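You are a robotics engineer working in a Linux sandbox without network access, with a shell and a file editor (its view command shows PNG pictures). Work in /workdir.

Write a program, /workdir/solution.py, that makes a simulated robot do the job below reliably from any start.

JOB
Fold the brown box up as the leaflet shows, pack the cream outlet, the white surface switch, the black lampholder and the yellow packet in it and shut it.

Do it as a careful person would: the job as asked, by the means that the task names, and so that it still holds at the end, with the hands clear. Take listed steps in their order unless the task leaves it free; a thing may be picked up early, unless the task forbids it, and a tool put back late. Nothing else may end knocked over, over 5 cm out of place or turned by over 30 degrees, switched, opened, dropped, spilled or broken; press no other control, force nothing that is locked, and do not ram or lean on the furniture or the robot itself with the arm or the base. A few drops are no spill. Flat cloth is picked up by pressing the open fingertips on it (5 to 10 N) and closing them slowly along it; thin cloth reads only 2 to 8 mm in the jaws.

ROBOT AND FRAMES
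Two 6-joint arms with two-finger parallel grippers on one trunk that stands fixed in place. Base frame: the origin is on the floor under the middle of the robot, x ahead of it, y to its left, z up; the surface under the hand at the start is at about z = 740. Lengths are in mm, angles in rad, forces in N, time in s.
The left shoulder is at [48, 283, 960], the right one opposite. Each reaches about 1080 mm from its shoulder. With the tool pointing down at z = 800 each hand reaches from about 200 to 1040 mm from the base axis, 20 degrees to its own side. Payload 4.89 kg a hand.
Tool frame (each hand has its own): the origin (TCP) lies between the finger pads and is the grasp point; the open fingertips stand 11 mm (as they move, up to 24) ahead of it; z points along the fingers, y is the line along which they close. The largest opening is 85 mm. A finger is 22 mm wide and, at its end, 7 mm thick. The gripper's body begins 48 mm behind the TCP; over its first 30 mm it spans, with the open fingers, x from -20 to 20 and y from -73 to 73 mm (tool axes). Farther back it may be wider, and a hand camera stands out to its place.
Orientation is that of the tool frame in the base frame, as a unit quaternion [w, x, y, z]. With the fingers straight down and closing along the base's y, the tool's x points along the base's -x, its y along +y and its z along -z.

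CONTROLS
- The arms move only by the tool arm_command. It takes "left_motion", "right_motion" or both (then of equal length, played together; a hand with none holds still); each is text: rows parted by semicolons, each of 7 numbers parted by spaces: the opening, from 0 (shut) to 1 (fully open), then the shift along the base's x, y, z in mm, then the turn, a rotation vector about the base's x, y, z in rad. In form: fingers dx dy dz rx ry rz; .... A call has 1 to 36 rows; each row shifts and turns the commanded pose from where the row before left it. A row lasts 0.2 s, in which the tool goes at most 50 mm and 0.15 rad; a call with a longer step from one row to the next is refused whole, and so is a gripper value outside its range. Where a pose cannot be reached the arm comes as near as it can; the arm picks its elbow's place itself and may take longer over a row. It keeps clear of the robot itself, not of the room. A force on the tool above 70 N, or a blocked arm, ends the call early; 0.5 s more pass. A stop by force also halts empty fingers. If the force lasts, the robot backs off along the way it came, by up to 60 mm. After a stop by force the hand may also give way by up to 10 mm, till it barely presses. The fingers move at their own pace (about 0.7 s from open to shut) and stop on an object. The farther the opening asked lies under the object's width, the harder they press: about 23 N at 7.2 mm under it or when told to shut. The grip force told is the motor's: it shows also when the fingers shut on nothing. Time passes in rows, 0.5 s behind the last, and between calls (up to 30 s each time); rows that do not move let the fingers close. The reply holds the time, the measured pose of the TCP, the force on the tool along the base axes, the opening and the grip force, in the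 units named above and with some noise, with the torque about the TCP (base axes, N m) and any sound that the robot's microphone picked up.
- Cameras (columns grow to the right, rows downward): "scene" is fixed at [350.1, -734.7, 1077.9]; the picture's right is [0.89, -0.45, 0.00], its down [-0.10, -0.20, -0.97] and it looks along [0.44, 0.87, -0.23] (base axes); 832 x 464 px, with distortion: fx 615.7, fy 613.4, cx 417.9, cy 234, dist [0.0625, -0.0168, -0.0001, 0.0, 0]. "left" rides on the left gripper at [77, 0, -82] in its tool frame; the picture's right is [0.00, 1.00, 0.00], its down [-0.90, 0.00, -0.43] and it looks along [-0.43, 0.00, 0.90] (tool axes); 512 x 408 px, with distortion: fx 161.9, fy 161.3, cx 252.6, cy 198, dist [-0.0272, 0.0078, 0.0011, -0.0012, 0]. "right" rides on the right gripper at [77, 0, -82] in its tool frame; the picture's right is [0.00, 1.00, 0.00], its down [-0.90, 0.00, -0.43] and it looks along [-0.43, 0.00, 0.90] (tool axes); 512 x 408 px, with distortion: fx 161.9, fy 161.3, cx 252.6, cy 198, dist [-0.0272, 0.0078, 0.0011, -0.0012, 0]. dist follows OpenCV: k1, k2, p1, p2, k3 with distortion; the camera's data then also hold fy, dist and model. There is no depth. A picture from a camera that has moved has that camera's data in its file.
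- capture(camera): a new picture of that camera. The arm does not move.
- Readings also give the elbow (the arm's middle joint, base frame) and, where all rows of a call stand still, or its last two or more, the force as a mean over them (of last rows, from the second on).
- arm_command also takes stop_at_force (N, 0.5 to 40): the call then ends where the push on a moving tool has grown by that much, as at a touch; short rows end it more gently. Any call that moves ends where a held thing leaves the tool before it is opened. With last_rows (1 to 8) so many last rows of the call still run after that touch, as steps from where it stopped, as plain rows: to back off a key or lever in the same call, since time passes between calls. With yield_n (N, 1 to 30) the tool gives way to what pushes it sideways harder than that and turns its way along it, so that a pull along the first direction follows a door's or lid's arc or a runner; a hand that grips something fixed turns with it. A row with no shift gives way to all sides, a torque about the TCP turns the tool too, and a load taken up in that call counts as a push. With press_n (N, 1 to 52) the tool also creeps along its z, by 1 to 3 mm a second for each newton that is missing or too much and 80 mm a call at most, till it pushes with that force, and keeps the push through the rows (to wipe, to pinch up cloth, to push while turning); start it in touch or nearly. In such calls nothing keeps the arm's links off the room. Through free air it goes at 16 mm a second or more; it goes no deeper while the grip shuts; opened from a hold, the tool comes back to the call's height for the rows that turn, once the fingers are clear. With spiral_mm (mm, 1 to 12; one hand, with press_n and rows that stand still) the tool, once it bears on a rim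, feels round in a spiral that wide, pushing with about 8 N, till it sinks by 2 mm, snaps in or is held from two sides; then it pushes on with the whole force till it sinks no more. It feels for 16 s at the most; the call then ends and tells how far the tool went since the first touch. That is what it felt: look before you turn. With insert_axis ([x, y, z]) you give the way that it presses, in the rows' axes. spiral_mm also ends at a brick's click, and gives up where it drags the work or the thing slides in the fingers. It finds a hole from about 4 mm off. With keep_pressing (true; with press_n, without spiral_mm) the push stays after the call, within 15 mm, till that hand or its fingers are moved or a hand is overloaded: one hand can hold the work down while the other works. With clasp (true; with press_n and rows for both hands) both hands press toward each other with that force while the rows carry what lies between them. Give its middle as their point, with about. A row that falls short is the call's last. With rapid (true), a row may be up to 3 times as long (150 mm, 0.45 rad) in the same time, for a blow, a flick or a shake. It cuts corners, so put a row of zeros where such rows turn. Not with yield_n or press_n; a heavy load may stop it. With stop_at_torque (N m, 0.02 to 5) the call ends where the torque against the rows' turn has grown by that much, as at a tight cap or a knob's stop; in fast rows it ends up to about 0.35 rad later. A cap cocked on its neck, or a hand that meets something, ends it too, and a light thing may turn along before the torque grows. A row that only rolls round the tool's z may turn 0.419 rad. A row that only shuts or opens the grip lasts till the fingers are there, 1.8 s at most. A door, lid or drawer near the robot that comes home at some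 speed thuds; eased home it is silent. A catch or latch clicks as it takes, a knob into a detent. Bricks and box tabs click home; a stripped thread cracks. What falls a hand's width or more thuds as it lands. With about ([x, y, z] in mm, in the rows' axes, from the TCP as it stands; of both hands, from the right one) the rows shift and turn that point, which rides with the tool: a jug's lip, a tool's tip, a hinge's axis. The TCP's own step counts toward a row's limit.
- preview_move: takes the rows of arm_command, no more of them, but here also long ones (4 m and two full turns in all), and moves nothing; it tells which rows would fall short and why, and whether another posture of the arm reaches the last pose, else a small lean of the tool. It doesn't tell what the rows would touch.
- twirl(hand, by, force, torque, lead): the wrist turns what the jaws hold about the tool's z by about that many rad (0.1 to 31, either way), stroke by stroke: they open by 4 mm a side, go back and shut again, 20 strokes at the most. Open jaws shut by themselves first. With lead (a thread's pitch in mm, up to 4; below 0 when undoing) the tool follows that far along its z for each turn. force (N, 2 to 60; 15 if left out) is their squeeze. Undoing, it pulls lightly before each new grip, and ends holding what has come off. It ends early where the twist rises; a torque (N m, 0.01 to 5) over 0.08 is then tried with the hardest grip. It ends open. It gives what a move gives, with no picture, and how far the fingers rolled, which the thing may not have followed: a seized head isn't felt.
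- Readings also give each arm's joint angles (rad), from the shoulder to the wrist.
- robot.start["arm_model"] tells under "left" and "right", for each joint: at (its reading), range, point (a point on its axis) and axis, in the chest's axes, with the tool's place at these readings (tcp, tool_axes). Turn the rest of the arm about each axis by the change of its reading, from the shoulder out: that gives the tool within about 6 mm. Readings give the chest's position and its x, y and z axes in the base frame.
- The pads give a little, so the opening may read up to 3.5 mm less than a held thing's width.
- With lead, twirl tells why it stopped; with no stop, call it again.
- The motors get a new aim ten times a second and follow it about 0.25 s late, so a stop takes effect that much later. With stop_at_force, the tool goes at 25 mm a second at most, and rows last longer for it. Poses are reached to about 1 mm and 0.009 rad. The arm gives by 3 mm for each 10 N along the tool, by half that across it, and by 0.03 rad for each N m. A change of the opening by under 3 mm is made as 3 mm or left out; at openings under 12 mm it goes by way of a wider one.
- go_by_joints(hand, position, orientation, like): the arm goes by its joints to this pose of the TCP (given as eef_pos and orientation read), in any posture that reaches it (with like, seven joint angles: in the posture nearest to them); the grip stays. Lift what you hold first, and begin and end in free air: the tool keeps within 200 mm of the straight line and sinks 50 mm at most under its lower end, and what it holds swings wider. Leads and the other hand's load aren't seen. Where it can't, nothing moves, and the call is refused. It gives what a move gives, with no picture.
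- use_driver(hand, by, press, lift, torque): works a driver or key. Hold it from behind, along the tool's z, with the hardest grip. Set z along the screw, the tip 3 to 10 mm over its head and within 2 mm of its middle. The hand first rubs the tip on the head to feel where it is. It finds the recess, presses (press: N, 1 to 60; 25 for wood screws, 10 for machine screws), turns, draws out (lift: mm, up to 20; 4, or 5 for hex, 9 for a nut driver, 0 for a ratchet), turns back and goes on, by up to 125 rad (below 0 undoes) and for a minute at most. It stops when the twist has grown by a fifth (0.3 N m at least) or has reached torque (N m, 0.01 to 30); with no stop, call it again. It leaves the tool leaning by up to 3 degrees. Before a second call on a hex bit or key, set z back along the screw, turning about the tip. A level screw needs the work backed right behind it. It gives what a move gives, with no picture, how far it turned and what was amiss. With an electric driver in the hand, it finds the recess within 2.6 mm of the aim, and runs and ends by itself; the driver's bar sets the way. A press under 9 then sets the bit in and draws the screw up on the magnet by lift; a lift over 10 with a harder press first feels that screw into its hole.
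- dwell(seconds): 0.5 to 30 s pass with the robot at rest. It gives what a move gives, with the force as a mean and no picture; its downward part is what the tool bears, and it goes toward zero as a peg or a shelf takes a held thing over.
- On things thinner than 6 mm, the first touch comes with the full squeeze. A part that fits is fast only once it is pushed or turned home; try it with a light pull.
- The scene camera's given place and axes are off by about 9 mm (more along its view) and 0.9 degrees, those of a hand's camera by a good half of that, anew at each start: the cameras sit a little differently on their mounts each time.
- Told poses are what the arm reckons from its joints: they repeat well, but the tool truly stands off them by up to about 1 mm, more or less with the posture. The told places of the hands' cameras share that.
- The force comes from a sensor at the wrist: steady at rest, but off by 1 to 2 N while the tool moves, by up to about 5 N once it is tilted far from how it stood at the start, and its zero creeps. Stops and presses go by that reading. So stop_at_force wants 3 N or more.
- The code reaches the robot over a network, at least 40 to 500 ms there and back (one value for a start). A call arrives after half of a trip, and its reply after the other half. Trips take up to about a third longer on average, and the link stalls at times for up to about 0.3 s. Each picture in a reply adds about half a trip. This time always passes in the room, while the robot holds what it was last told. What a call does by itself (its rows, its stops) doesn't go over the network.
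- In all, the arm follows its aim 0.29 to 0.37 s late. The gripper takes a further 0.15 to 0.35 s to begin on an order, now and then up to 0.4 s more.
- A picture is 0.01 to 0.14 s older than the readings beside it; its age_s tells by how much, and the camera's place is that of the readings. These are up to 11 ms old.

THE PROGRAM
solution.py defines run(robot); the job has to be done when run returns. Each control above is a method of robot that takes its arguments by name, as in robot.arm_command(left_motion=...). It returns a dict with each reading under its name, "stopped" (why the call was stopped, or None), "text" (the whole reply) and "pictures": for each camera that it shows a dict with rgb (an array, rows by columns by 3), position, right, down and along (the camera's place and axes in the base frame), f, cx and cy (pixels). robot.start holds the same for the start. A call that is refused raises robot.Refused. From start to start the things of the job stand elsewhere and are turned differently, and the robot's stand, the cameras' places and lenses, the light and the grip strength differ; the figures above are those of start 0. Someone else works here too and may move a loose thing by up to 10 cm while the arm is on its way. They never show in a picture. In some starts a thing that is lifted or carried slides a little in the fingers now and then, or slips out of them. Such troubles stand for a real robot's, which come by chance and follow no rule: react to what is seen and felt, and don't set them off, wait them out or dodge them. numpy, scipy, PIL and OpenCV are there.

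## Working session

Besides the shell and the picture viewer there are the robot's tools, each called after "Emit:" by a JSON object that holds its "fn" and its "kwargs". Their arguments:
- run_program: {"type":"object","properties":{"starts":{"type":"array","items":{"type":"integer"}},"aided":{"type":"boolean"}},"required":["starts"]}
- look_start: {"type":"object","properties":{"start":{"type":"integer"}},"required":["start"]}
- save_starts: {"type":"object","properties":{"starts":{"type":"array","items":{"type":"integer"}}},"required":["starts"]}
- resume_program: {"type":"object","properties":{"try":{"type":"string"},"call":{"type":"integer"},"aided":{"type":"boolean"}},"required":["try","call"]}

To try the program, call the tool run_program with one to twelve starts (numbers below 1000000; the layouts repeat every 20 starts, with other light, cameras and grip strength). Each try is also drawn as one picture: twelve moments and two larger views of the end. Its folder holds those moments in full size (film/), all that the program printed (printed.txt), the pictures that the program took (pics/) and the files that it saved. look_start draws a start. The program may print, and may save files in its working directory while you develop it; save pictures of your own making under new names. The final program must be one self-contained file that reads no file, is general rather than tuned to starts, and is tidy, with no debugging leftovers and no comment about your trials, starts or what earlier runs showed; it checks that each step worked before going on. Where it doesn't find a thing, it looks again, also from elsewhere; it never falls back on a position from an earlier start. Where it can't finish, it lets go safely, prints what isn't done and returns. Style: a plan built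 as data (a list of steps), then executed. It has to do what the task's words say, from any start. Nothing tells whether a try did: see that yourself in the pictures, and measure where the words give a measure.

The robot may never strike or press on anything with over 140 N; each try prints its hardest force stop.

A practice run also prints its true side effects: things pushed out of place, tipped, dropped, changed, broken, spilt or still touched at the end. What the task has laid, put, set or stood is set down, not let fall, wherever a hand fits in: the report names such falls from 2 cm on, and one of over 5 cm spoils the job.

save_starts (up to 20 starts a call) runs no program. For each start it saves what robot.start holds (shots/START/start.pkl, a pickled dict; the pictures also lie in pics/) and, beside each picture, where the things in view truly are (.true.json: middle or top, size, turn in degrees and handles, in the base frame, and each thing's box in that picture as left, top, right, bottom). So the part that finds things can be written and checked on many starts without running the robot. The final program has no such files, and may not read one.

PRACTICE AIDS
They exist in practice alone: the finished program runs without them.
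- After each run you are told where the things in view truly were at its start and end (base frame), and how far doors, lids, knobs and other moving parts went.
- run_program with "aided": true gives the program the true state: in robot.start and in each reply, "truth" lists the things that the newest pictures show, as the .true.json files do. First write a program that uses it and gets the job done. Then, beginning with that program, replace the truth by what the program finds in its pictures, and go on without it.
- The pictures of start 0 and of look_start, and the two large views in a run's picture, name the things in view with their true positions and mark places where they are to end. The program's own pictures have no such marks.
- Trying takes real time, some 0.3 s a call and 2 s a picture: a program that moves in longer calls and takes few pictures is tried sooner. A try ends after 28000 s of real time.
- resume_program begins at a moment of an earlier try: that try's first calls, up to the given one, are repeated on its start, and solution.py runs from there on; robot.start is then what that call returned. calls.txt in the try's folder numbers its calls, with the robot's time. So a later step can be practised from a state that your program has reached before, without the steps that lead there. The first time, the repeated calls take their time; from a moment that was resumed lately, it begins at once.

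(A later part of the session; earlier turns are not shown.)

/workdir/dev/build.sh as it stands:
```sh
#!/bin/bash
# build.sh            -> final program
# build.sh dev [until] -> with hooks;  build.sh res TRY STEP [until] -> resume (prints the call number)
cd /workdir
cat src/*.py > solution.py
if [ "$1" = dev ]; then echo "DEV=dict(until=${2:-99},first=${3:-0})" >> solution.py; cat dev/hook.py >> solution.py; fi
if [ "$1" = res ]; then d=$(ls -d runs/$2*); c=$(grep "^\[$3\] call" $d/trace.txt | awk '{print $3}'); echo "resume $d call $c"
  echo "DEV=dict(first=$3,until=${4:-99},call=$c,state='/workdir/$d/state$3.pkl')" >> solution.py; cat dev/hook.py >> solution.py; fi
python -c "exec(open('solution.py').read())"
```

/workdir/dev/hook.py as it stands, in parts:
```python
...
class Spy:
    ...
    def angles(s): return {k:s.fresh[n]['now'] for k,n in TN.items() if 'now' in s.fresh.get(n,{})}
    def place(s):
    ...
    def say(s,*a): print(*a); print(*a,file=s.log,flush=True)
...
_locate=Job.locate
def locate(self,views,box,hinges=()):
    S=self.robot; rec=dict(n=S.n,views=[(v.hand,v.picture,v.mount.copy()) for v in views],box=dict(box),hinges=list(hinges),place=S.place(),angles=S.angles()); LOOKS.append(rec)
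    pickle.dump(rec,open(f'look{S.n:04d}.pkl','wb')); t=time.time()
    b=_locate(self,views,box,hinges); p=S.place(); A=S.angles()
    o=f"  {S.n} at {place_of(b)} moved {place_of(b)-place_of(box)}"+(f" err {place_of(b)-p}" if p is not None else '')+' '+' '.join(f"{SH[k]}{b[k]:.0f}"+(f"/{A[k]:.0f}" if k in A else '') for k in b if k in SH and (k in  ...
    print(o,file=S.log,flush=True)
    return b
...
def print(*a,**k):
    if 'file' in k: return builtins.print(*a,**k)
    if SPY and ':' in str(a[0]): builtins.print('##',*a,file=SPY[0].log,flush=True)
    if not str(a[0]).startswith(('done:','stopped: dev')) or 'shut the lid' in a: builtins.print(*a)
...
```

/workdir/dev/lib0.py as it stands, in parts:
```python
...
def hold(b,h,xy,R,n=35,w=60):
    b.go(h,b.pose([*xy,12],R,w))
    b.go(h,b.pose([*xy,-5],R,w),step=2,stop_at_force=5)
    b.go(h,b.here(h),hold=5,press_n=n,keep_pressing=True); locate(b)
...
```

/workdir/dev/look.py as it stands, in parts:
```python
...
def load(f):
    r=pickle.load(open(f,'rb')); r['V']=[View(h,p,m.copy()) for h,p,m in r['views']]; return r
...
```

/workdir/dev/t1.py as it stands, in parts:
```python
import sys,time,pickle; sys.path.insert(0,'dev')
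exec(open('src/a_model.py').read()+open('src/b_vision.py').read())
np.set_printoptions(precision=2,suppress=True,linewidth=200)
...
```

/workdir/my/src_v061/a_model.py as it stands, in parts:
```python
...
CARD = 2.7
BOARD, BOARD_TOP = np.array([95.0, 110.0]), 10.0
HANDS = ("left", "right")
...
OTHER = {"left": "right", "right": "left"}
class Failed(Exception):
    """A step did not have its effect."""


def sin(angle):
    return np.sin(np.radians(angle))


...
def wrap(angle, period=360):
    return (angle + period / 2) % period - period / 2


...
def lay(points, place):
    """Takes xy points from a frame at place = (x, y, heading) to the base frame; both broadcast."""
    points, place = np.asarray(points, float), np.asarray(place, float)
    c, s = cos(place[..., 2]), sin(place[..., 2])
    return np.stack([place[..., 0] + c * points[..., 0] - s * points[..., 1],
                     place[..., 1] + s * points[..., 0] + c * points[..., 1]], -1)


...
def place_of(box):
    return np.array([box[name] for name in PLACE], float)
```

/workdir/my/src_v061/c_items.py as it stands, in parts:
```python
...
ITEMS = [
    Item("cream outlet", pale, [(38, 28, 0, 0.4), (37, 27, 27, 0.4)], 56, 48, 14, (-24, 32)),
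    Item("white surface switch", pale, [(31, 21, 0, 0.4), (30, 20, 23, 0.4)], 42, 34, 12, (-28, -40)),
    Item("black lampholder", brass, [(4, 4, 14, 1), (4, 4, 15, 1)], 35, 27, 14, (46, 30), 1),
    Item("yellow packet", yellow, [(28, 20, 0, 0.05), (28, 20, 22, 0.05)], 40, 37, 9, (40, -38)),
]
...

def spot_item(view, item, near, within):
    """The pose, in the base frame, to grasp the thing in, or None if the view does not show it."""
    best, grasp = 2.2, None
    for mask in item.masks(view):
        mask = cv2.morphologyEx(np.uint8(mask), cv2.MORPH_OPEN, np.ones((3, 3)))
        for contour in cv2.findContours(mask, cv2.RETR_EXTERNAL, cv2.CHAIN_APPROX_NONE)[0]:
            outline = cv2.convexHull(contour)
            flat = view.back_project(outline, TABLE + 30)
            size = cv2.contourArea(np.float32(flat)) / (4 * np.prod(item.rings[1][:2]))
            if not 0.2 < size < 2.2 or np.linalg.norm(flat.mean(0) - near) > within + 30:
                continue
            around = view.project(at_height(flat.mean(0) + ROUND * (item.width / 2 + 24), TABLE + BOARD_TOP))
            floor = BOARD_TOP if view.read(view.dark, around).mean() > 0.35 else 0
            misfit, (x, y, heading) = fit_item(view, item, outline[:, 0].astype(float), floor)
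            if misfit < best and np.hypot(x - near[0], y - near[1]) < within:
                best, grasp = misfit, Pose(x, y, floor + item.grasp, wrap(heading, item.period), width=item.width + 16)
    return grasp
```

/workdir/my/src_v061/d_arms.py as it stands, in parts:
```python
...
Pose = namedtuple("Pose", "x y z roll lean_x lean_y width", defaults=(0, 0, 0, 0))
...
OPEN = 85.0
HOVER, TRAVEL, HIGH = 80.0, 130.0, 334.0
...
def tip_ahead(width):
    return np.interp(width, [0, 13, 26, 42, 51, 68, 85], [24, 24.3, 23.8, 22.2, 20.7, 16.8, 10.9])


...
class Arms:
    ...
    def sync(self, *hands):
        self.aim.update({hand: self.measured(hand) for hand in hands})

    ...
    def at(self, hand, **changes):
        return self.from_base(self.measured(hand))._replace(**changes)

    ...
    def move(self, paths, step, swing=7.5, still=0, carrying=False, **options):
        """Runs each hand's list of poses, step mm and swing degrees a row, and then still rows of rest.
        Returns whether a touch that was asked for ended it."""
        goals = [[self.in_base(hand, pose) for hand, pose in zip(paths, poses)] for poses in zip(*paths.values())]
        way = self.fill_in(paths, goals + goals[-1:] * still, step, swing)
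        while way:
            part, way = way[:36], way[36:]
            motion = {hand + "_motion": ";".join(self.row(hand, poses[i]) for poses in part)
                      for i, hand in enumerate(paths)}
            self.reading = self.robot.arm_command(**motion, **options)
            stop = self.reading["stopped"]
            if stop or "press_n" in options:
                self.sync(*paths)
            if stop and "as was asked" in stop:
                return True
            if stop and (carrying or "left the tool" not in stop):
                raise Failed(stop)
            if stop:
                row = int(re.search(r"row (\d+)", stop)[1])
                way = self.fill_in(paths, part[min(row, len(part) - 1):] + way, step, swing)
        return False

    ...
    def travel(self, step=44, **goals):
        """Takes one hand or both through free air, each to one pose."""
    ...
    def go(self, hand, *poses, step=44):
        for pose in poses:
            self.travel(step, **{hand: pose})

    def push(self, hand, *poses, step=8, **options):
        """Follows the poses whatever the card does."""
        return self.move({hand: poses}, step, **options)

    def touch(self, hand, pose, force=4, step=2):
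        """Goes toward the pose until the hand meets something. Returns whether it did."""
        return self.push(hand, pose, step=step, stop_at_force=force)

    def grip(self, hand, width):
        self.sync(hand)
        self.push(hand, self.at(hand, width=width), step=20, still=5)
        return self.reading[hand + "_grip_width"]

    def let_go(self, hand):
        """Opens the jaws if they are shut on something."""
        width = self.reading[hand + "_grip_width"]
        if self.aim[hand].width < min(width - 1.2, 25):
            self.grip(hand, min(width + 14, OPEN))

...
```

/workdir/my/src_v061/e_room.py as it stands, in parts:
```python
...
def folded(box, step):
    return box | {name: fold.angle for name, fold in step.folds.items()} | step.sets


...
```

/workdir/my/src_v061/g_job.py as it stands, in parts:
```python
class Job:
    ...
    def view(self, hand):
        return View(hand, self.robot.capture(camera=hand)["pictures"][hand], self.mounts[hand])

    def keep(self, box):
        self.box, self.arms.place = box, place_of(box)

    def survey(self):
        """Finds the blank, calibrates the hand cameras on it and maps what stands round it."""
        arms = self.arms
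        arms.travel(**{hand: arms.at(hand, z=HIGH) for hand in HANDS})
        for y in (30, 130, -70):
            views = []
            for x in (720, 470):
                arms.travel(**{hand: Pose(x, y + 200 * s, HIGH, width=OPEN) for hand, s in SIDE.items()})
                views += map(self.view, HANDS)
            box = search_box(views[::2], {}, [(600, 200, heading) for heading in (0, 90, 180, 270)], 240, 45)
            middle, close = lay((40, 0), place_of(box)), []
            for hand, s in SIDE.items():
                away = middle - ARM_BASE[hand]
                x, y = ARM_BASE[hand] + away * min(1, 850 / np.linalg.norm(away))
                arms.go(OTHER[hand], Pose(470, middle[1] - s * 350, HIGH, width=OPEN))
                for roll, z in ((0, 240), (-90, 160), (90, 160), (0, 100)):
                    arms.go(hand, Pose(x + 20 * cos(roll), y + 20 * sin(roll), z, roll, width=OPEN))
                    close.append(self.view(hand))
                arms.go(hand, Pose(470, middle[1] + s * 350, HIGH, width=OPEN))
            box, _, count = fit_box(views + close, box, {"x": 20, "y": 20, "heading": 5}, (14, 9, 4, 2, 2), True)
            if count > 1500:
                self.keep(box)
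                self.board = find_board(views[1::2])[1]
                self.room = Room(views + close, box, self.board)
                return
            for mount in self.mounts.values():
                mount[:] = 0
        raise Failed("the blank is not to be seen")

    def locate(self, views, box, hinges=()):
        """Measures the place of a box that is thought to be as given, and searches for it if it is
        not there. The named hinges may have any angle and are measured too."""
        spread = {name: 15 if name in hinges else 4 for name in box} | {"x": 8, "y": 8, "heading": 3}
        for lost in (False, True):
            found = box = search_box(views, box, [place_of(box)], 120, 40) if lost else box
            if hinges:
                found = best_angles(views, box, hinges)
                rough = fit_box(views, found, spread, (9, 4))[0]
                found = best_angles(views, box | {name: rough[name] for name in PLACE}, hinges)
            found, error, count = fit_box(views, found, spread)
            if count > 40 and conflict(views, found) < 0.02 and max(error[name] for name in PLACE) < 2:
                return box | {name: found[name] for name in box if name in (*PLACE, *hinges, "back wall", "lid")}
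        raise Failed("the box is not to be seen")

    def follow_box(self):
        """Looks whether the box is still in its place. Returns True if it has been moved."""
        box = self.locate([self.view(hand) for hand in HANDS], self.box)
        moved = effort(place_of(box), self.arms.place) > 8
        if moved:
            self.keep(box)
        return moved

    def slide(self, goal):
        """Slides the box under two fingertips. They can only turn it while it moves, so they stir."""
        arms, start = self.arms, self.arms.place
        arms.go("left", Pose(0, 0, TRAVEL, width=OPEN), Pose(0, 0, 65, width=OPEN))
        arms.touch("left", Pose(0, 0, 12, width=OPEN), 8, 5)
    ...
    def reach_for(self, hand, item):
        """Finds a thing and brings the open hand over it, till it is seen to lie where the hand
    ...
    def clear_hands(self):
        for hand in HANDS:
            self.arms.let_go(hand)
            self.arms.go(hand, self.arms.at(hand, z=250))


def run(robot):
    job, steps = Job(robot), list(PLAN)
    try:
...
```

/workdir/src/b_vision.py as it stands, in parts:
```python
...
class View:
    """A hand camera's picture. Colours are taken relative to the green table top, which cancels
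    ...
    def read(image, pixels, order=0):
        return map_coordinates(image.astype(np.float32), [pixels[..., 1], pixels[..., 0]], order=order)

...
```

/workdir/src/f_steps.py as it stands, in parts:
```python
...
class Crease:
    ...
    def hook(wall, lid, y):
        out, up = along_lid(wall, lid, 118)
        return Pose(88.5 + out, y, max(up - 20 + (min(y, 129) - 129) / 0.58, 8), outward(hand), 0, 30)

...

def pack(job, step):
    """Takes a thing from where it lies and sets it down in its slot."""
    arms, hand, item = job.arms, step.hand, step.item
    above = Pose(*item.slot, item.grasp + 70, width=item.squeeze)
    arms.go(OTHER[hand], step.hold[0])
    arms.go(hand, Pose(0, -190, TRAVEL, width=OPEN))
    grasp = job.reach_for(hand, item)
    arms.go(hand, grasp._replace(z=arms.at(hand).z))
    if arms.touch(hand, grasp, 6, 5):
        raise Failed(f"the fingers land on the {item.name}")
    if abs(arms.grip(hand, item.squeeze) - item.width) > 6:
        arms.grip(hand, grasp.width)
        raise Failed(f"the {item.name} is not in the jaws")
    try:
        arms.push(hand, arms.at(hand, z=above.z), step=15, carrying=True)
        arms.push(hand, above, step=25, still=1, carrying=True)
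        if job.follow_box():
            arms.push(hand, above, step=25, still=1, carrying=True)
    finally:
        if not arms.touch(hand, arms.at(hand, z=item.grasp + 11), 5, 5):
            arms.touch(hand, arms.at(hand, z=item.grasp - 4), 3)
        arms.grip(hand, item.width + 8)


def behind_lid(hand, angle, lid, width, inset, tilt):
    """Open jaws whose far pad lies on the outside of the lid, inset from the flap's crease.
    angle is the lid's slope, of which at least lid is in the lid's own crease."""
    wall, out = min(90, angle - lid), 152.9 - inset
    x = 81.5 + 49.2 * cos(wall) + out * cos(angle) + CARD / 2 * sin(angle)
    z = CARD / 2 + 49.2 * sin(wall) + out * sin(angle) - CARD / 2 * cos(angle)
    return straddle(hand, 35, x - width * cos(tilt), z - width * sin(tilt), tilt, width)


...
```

```bash
cd /workdir && python - <<'EOF'
s=open('src/c_items.py').read()
s=s.replace("(37, 27, 27, 0.4)","(37, 27, 30, 0.4)").replace("(30, 20, 23, 0.4)","(30, 20, 25, 0.4)")
open('src/c_items.py','w').write(s)
EOF
python dev/respot.py 061 065 | cut -c1-150; grep -H "spot white" runs/06[15]*/trace.txt | cut -c1-140
```

```text
cream  far 36 mean [ -1.   -0.8  -1.  -15. ] sd [0.7 0.5 0.8 0. ] max [2.  1.6 2.3] missed ['065_start207/spot0062_8.pkl', '065_start207/spot0096_19.p
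cream  close 28 mean [ -0.2  -0.3   0.1 -15. ] sd [0.7 0.5 0.4 0. ] max [2.  1.6 0.9] missed []
cream  slot 16 mean [  1.7  -0.7   0.2 -18. ] sd [0.8 0.4 0.5 0. ] max [2.7 1.4 1. ] missed []
white  far 11 mean [ -0.3  -0.3   0.6 -13. ] sd [0.5 0.6 0.9 0. ] max [1.  1.8 2. ] missed []
white  close 13 mean [ -0.6  -0.2  -0.7 -13. ] sd [1.3 1.1 2.4 0. ] max [4.4 3.5 8.6] missed []
white  slot 11 mean [  2.4  -0.6   0.5 -16. ] sd [0.7 0.5 0.8 0. ] max [3.7 1.2 1.7] missed []
black  far 13 mean [ -0.   -0.1   0.  -16. ] sd [0.8 0.7 0.3 0. ] max [1.8 1.3 0.5] missed []
black  close 13 mean [ -0.6  -0.   -0.1 -16. ] sd [0.5 0.5 0.3 0. ] max [1.7 1.  0.5] missed []
black  slot 13 mean [  0.7  -0.2  -0.  -19. ] sd [0.5 0.4 0.3 0. ] max [2.  1.  0.5] missed []
yellow far 11 mean [  0.6  -0.2  -0.7 -11. ] sd [0.8 0.5 1.3 0. ] max [1.7 1.1 2.7] missed []
yellow close 11 mean [  0.3   0.    0.2 -11. ] sd [0.4 0.7 0.8 0. ] max [1.2 1.6 2. ] missed []
yellow slot 11 mean [  1.8   0.   -0.  -14. ] sd [0.6 0.4 0.5 0. ] max [3.1 0.8 1. ] missed []
runs/061_start100/trace.txt:  566 spot white [ 730.6 -127.7   22.     1.7] err [ 0.6 -0.7  1.7]
runs/061_start100/trace.txt:  569 spot white [751.1 -48.   22.  -12.4] err [-2.9 -2.  -9.4]
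runs/061_start100/trace.txt:  571 spot white [755.3 -46.7  22.   -2.2] err [ 1.3 -0.7  0.8]
runs/061_start100/trace.txt:  586 spot white [560.  190.4  12.  -10.4] err [ 3.  -0.6 -1.4]
runs/061_start101/trace.txt:  521 spot white [ 563.9 -278.    22.    -7.8] err [ 0.9 -1.   1.2]
runs/061_start101/trace.txt:  524 spot white [ 564.3 -277.5   22.    -8.9] err [ 1.3 -0.5  0.1]
runs/061_start101/trace.txt:  539 spot white [411.7 -26.   12.   12.7] err [3.7 1.  0.7]
runs/061_start106/trace.txt:  554 spot white [526.4 -32.6  22.  -66.7] err [ 0.4  0.4 -0.7]
runs/061_start106/trace.txt:  557 spot white [527.1 -35.1  22.  -65.5] err [ 1.1 -2.1  0.5]
runs/061_start106/trace.txt:  572 spot white [446.3 141.1  12.    6.5] err [ 4.3  0.1 -0.5]
runs/061_start111/trace.txt:  614 spot white [624.8 -62.7  22.  -82.3] err [ 0.8  0.3 -0.3]
runs/061_start111/trace.txt:  617 spot white [624.  -65.5  22.  -83. ] err [ 0.  -2.5 -1. ]
runs/061_start111/trace.txt:  632 spot white [544.5 134.2  12.   12.5] err [3.5 1.2 0.5]
runs/065_start202/trace.txt:  55 spot white [ 638.4 -236.8   22.   -25.5] err [ 0.4 -0.8  2.5]
runs/065_start202/trace.txt:  58 spot white [ 638.8 -236.8   22.   -28.1] err [ 0.8 -0.8 -0.1]
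runs/065_start202/trace.txt:  73 spot white [599.4 132.1  12.    4.9] err [ 3.4 -0.9 -0.1]
runs/065_start203/trace.txt:  64 spot white [784.7 -60.4  22.   70.1] err [ 0.7 -1.4  1.1]
runs/065_start203/trace.txt:  67 spot white [784.4 -59.2  22.   69.2] err [ 0.4 -0.2  0.2]
runs/065_start203/trace.txt:  82 spot white [572.3 191.3  12.   -4.5] err [ 3.3 -1.7  1.5]
runs/065_start204/trace.txt:  55 spot white [ 493.8 -300.3   22.   -44.1] err [ 0.8 -1.3  1.9]
runs/065_start204/trace.txt:  58 spot white [ 493.8 -299.9   22.   -46.3] err [ 0.8 -0.9 -0.3]
runs/065_start204/trace.txt:  73 spot white [468.6  66.6  12.   -2.1] err [ 4.6 -0.4  0.9]
runs/065_start205/trace.txt:  55 spot white [568.5 -43.   22.    9.4] err [0.5 1.  0.4]
runs/065_start205/trace.txt:  58 spot white [570.3 -44.3  22.    9.4] err [ 2.3 -0.3  0.4]
runs/065_start205/trace.txt:  73 spot white [517.8 197.5  12.   -2.7] err [ 4.8 -1.5  0.3]
runs/065_start208/trace.txt:  55 spot white [ 709.2 -226.1   22.    43.5] err [ 1.2 -1.1  2.5]
runs/065_start208/trace.txt:  58 spot white [ 649.5 -210.2   22.    43.2] err [-1.5  1.8 -2.8]
runs/065_start208/trace.txt:  60 spot white [ 651.4 -211.6   22.    47.5] err [0.4 0.4 1.5]
runs/065_start208/trace.txt:  75 spot white [635.8  96.3  12.   -9.1] err [ 1.8 -1.7  1.9]
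runs/065_start209/trace.txt:  73 spot white [ 620.9 -216.6   22.    77.7] err [-1.1 -0.6 -0.3]
runs/065_start209/trace.txt:  76 spot white [ 621.  -215.    22.    77.6] err [-1.   1.  -0.4]
runs/065_start209/trace.txt:  91 spot white [625.7 136.9  12.  -21. ] err [ 2.7 -2.1  1. ]
runs/065_start212/trace.txt:  55 spot white [ 526.1 -233.1   22.   -10.3] err [ 0.1  0.9 -0.3]
runs/065_start212/trace.txt:  58 spot white [ 527.5 -234.2   22.    -9.6] err [ 1.5 -0.2  0.4]
runs/065_start212/trace.txt:  73 spot white [518.2  -3.9  12.   -1.3] err [ 3.2 -0.9  0.7]
```

```bash
cd /workdir && python - <<'EOF'
s=open('src/c_items.py').read()
s=s.replace('''def spot_item(view, item, near, within):
    """The pose, in the base frame, to grasp the thing in, or None if the view does not show it."""
''','''def spot_item(view, item, near, within, height=None):
    """The pose, in the base frame, to grasp the thing in, or None if the view does not show it.
    height is that of its foot, unless it stands on the board or the table."""
''')
s=s.replace('''            floor = BOARD_TOP if view.read(view.dark, around).mean() > 0.35 else 0
''','''            floor = height or BOARD_TOP * (view.read(view.dark, around).mean() > 0.35)
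''')
open('src/c_items.py','w').write(s)
EOF
cat > /tmp/a.py <<'EOF'
import sys,pickle,glob
exec(''.join(open(f).read() for f in sorted(glob.glob('/workdir/src/*.py'))))
np.set_printoptions(precision=1,suppress=True,linewidth=200)
T=[]
for r in sorted(glob.glob('runs/06[15]*')):
    o=r[5:]
    for f in sorted(glob.glob(r+'/look*.pkl')):
        d=pickle.load(open(f,'rb'))
        if len(d['views'])!=2: continue
        v=View(*d['views'][1])
        ax=v.axes@np.array([[0,1,0],[-.9,0,-.43],[-.43,0,.9]]); p=v.eye-ax@(77,0,-82)
        for it in ITEMS:
            z=p[2]-740-tip_ahead(it.squeeze)
            if np.linalg.norm(p[:2]-lay(it.slot,place_of(d['box'])))<6 and abs(z-it.grasp-70)<1.3:
                s=spot_item(v,it,p[:2],30,z-it.grasp)
                if s is None and it.name[0]=='y': o+=' y-'; continue
                o+=f' {it.name[0]} '+('None' if s is None else str(np.array([*lay(np.array(s[:2])-p[:2],(0,0,-d['box']['heading'])),wrap(s.roll-d['box']['heading'],it.period)])))
                T.append(v.picture['rgb'][130:330,150:350])
    print(o)
T+=[T[0]*0]*(-len(T)%8)
cv2.imwrite('my/s.png',np.vstack([np.hstack(T[i:i+8]) for i in range(0,len(T),8)])[...,::-1])
EOF
python /tmp/a.py
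```

```text
061_start100 c None w None b [1.  1.4 0.4] y-
061_start101
061_start106 c None w None b [ 1.1  0.5 -0.5] y-
061_start111
065_start202 c None w None b [ 0.5  0.3 -0.1] y-
065_start203 w None b [1.9 1.7 0.2] y-
065_start204 c None w None b None y-
065_start205 c None w None y-
065_start207
065_start208
065_start209 c None y-
065_start212 c None b [-0.8  0.7 -0.1] y-
```

View /workdir/my/s.png

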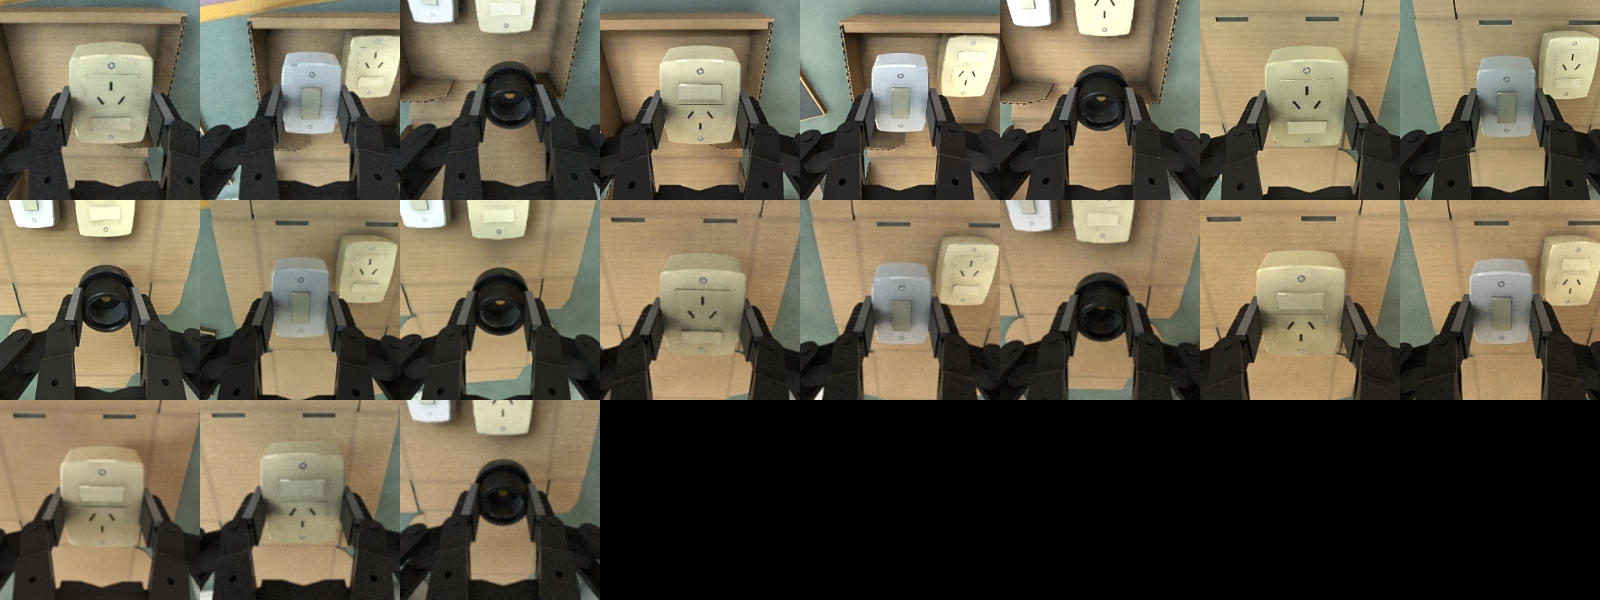

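```bash
cd /workdir && python - <<'EOF'
s=open('src/c_items.py').read()
s=s.replace('''def spot_item(view, item, near, within, height=None):
    """The pose, in the base frame, to grasp the thing in, or None if the view does not show it.
    height is that of its foot, unless it stands on the board or the table."""
''','''def spot_item(view, item, near, within):
    """The pose, in the base frame, to grasp the thing in, or None if the view does not show it."""
''')
s=s.replace('''            floor = height or BOARD_TOP * (view.read(view.dark, around).mean() > 0.35)
''','''            floor = (BOARD_TOP if view.read(view.dark, around).mean() > 0.35
                     else CARD * view.read(view.card, around).mean())
''')
open('src/c_items.py','w').write(s)

s=open('src/a_model.py').read()
s=s.replace('''    """A step did not have its effect."""
''','''    """A step did not have its effect."""


class Unseen(Failed):
    """The pictures do not show the box."""
''')
open('src/a_model.py','w').write(s)

s=open('src/d_arms.py').read()
s=s.replace('''        Returns whether a touch that was asked for ended it."""
''','''        Returns whether it was ended by a touch that was asked for, or by the loss of what is carried."""
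''')
s=s.replace('''            if stop and "as was asked" in stop:
                return True
            if stop and (carrying or "left the tool" not in stop):
                raise Failed(stop)
''','''            if stop and ("as was asked" in stop or carrying and "left the tool" in stop):
                return True
            if stop and "left the tool" not in stop:
                raise Failed(stop)
''')
open('src/d_arms.py','w').write(s)

s=open('src/f_steps.py').read()
old=s[s.index('def pack(job, step):'):s.index('def behind_lid(')]
new='''def set_down(arms, hand, item):
    """Lowers a held thing until it stands, a little farther on if it meets a wall or its neighbour."""
    x = arms.at(hand).x
    for shift in (0, 8, -8):
        arms.push(hand, arms.at(hand, x=x + shift, z=arms.at(hand).z + abs(shift)), still=1)
        arms.sync(hand)
        if not arms.touch(hand, arms.at(hand, z=item.grasp + 13), 5, 5):
            arms.touch(hand, arms.at(hand, z=item.grasp - 4), 3)
        if arms.at(hand).z < item.grasp + 18:
            break
    arms.grip(hand, item.width + 8)


def pack(job, step):
    """Takes a thing from where it lies and sets it down in its slot."""
    arms, hand, item = job.arms, step.hand, step.item
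    above = Pose(*item.slot, item.grasp + 70, width=item.squeeze)
    arms.go(OTHER[hand], step.hold[0])
    arms.go(hand, Pose(0, -190, TRAVEL, width=OPEN))
    grasp = job.reach_for(hand, item)
    arms.go(hand, grasp._replace(z=arms.at(hand).z))
    if arms.touch(hand, grasp, 6, 5):
        raise Failed(f"the fingers land on the {item.name}")
    if abs(arms.grip(hand, item.squeeze) - item.width) > 6:
        arms.grip(hand, grasp.width)
        raise Failed(f"the {item.name} is not in the jaws")
    lost = False
    try:
        lost = (arms.push(hand, arms.at(hand, z=above.z), step=15, carrying=True)
                or arms.push(hand, above, step=25, still=1, carrying=True)
                or job.follow_box() and arms.push(hand, above, step=25, still=1, carrying=True))
    finally:
        if not lost:
            set_down(arms, hand, item)
    if lost:
        raise Failed(f"the {item.name} has slipped out of the jaws")


'''
s=s.replace(old,new)
open('src/f_steps.py','w').write(s)
EOF
grep -n "follow_box\|locate(\|inspect(" src/*.py
```

```text
src/f_steps.py:288:                or job.follow_box() and arms.push(hand, above, step=25, still=1, carrying=True))
src/g_job.py:47:    def locate(self, views, box, hinges=()):
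src/g_job.py:62:    def follow_box(self):
src/g_job.py:64:        box = self.locate([self.view(hand) for hand in HANDS], self.box)
src/g_job.py:87:        self.keep(self.locate([self.view("left")], self.box))
src/g_job.py:124:        box = self.locate([self.view(hand) for hand in HANDS], self.box | tipped)
src/g_job.py:149:        self.follow_box()
src/g_job.py:152:    def inspect(self, step):
src/g_job.py:161:        seen = self.locate(views, folded(self.box, step), step.folds)
src/g_job.py:176:            if self.inspect(step):
```

```bash
cd /workdir && python - <<'EOF'
s=open('src/a_model.py').read()
s=s.replace('''

class Unseen(Failed):
    """The pictures do not show the box."""
''','')
open('src/a_model.py','w').write(s)
s=open('src/g_job.py').read()
s=s.replace('''        not there. The named hinges may have any angle and are measured too."""
''','''        not there. The named hinges may have any angle and are measured too. None if nothing fits."""
''')
s=s.replace('''"back wall", "lid")}
        raise Failed("the box is not to be seen")
''','''"back wall", "lid")}
        return None

    def look(self, box, hinges=(), views=()):
        """Measures the box from where the hands are, or else from higher up."""
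        arms = self.arms
        for rise in (0, 70, 70):
            if rise:
                views = ()
                arms.travel(**{hand: arms.at(hand, z=arms.at(hand).z + rise) for hand in HANDS})
            found = self.locate([*views, *map(self.view, HANDS)], box, hinges)
            if found:
                return found
        raise Failed("the box is not to be seen")
''')
s=s.replace('''        box = self.locate([self.view(hand) for hand in HANDS], self.box)
        moved''','''        box = self.look(self.box)
        moved''')
s=s.replace('''        self.keep(self.locate([self.view("left")], self.box))
''','''        self.keep(self.look(self.box))
''')
s=s.replace('''self.box | tipped)
''','''self.box | tipped)
        if not box:
            raise Failed("the box is not to be seen")
''')
s=s.replace('''        views += map(self.view, HANDS)
        seen = self.locate(views, folded(self.box, step), step.folds)
''','''        seen = self.look(folded(self.box, step), step.folds, views)
''')
s=s.replace('''        for hand in HANDS:
            self.arms.let_go(hand)
            self.arms.go(hand, self.arms.at(hand, z=250))
''','''        for hand in HANDS:
            try:
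                self.arms.let_go(hand)
                self.arms.go(hand, self.arms.at(hand, z=250))
            except (Failed, self.robot.Refused) as trouble:
                print(f"the {hand} hand is not clear: {trouble}")
''')
open('src/g_job.py','w').write(s)
s=open('dev/hook.py').read()
s=s.replace("""    b=_locate(self,views,box,hinges); p=S.place(); A=S.angles()
""","""    b=_locate(self,views,box,hinges); p=S.place(); A=S.angles()
    if b is None: S.say(f'  {S.n} locate none'); return b
""")
open('dev/hook.py','w').write(s)
EOF
dev/build.sh dev 16 12
```

```text
(no output)
```

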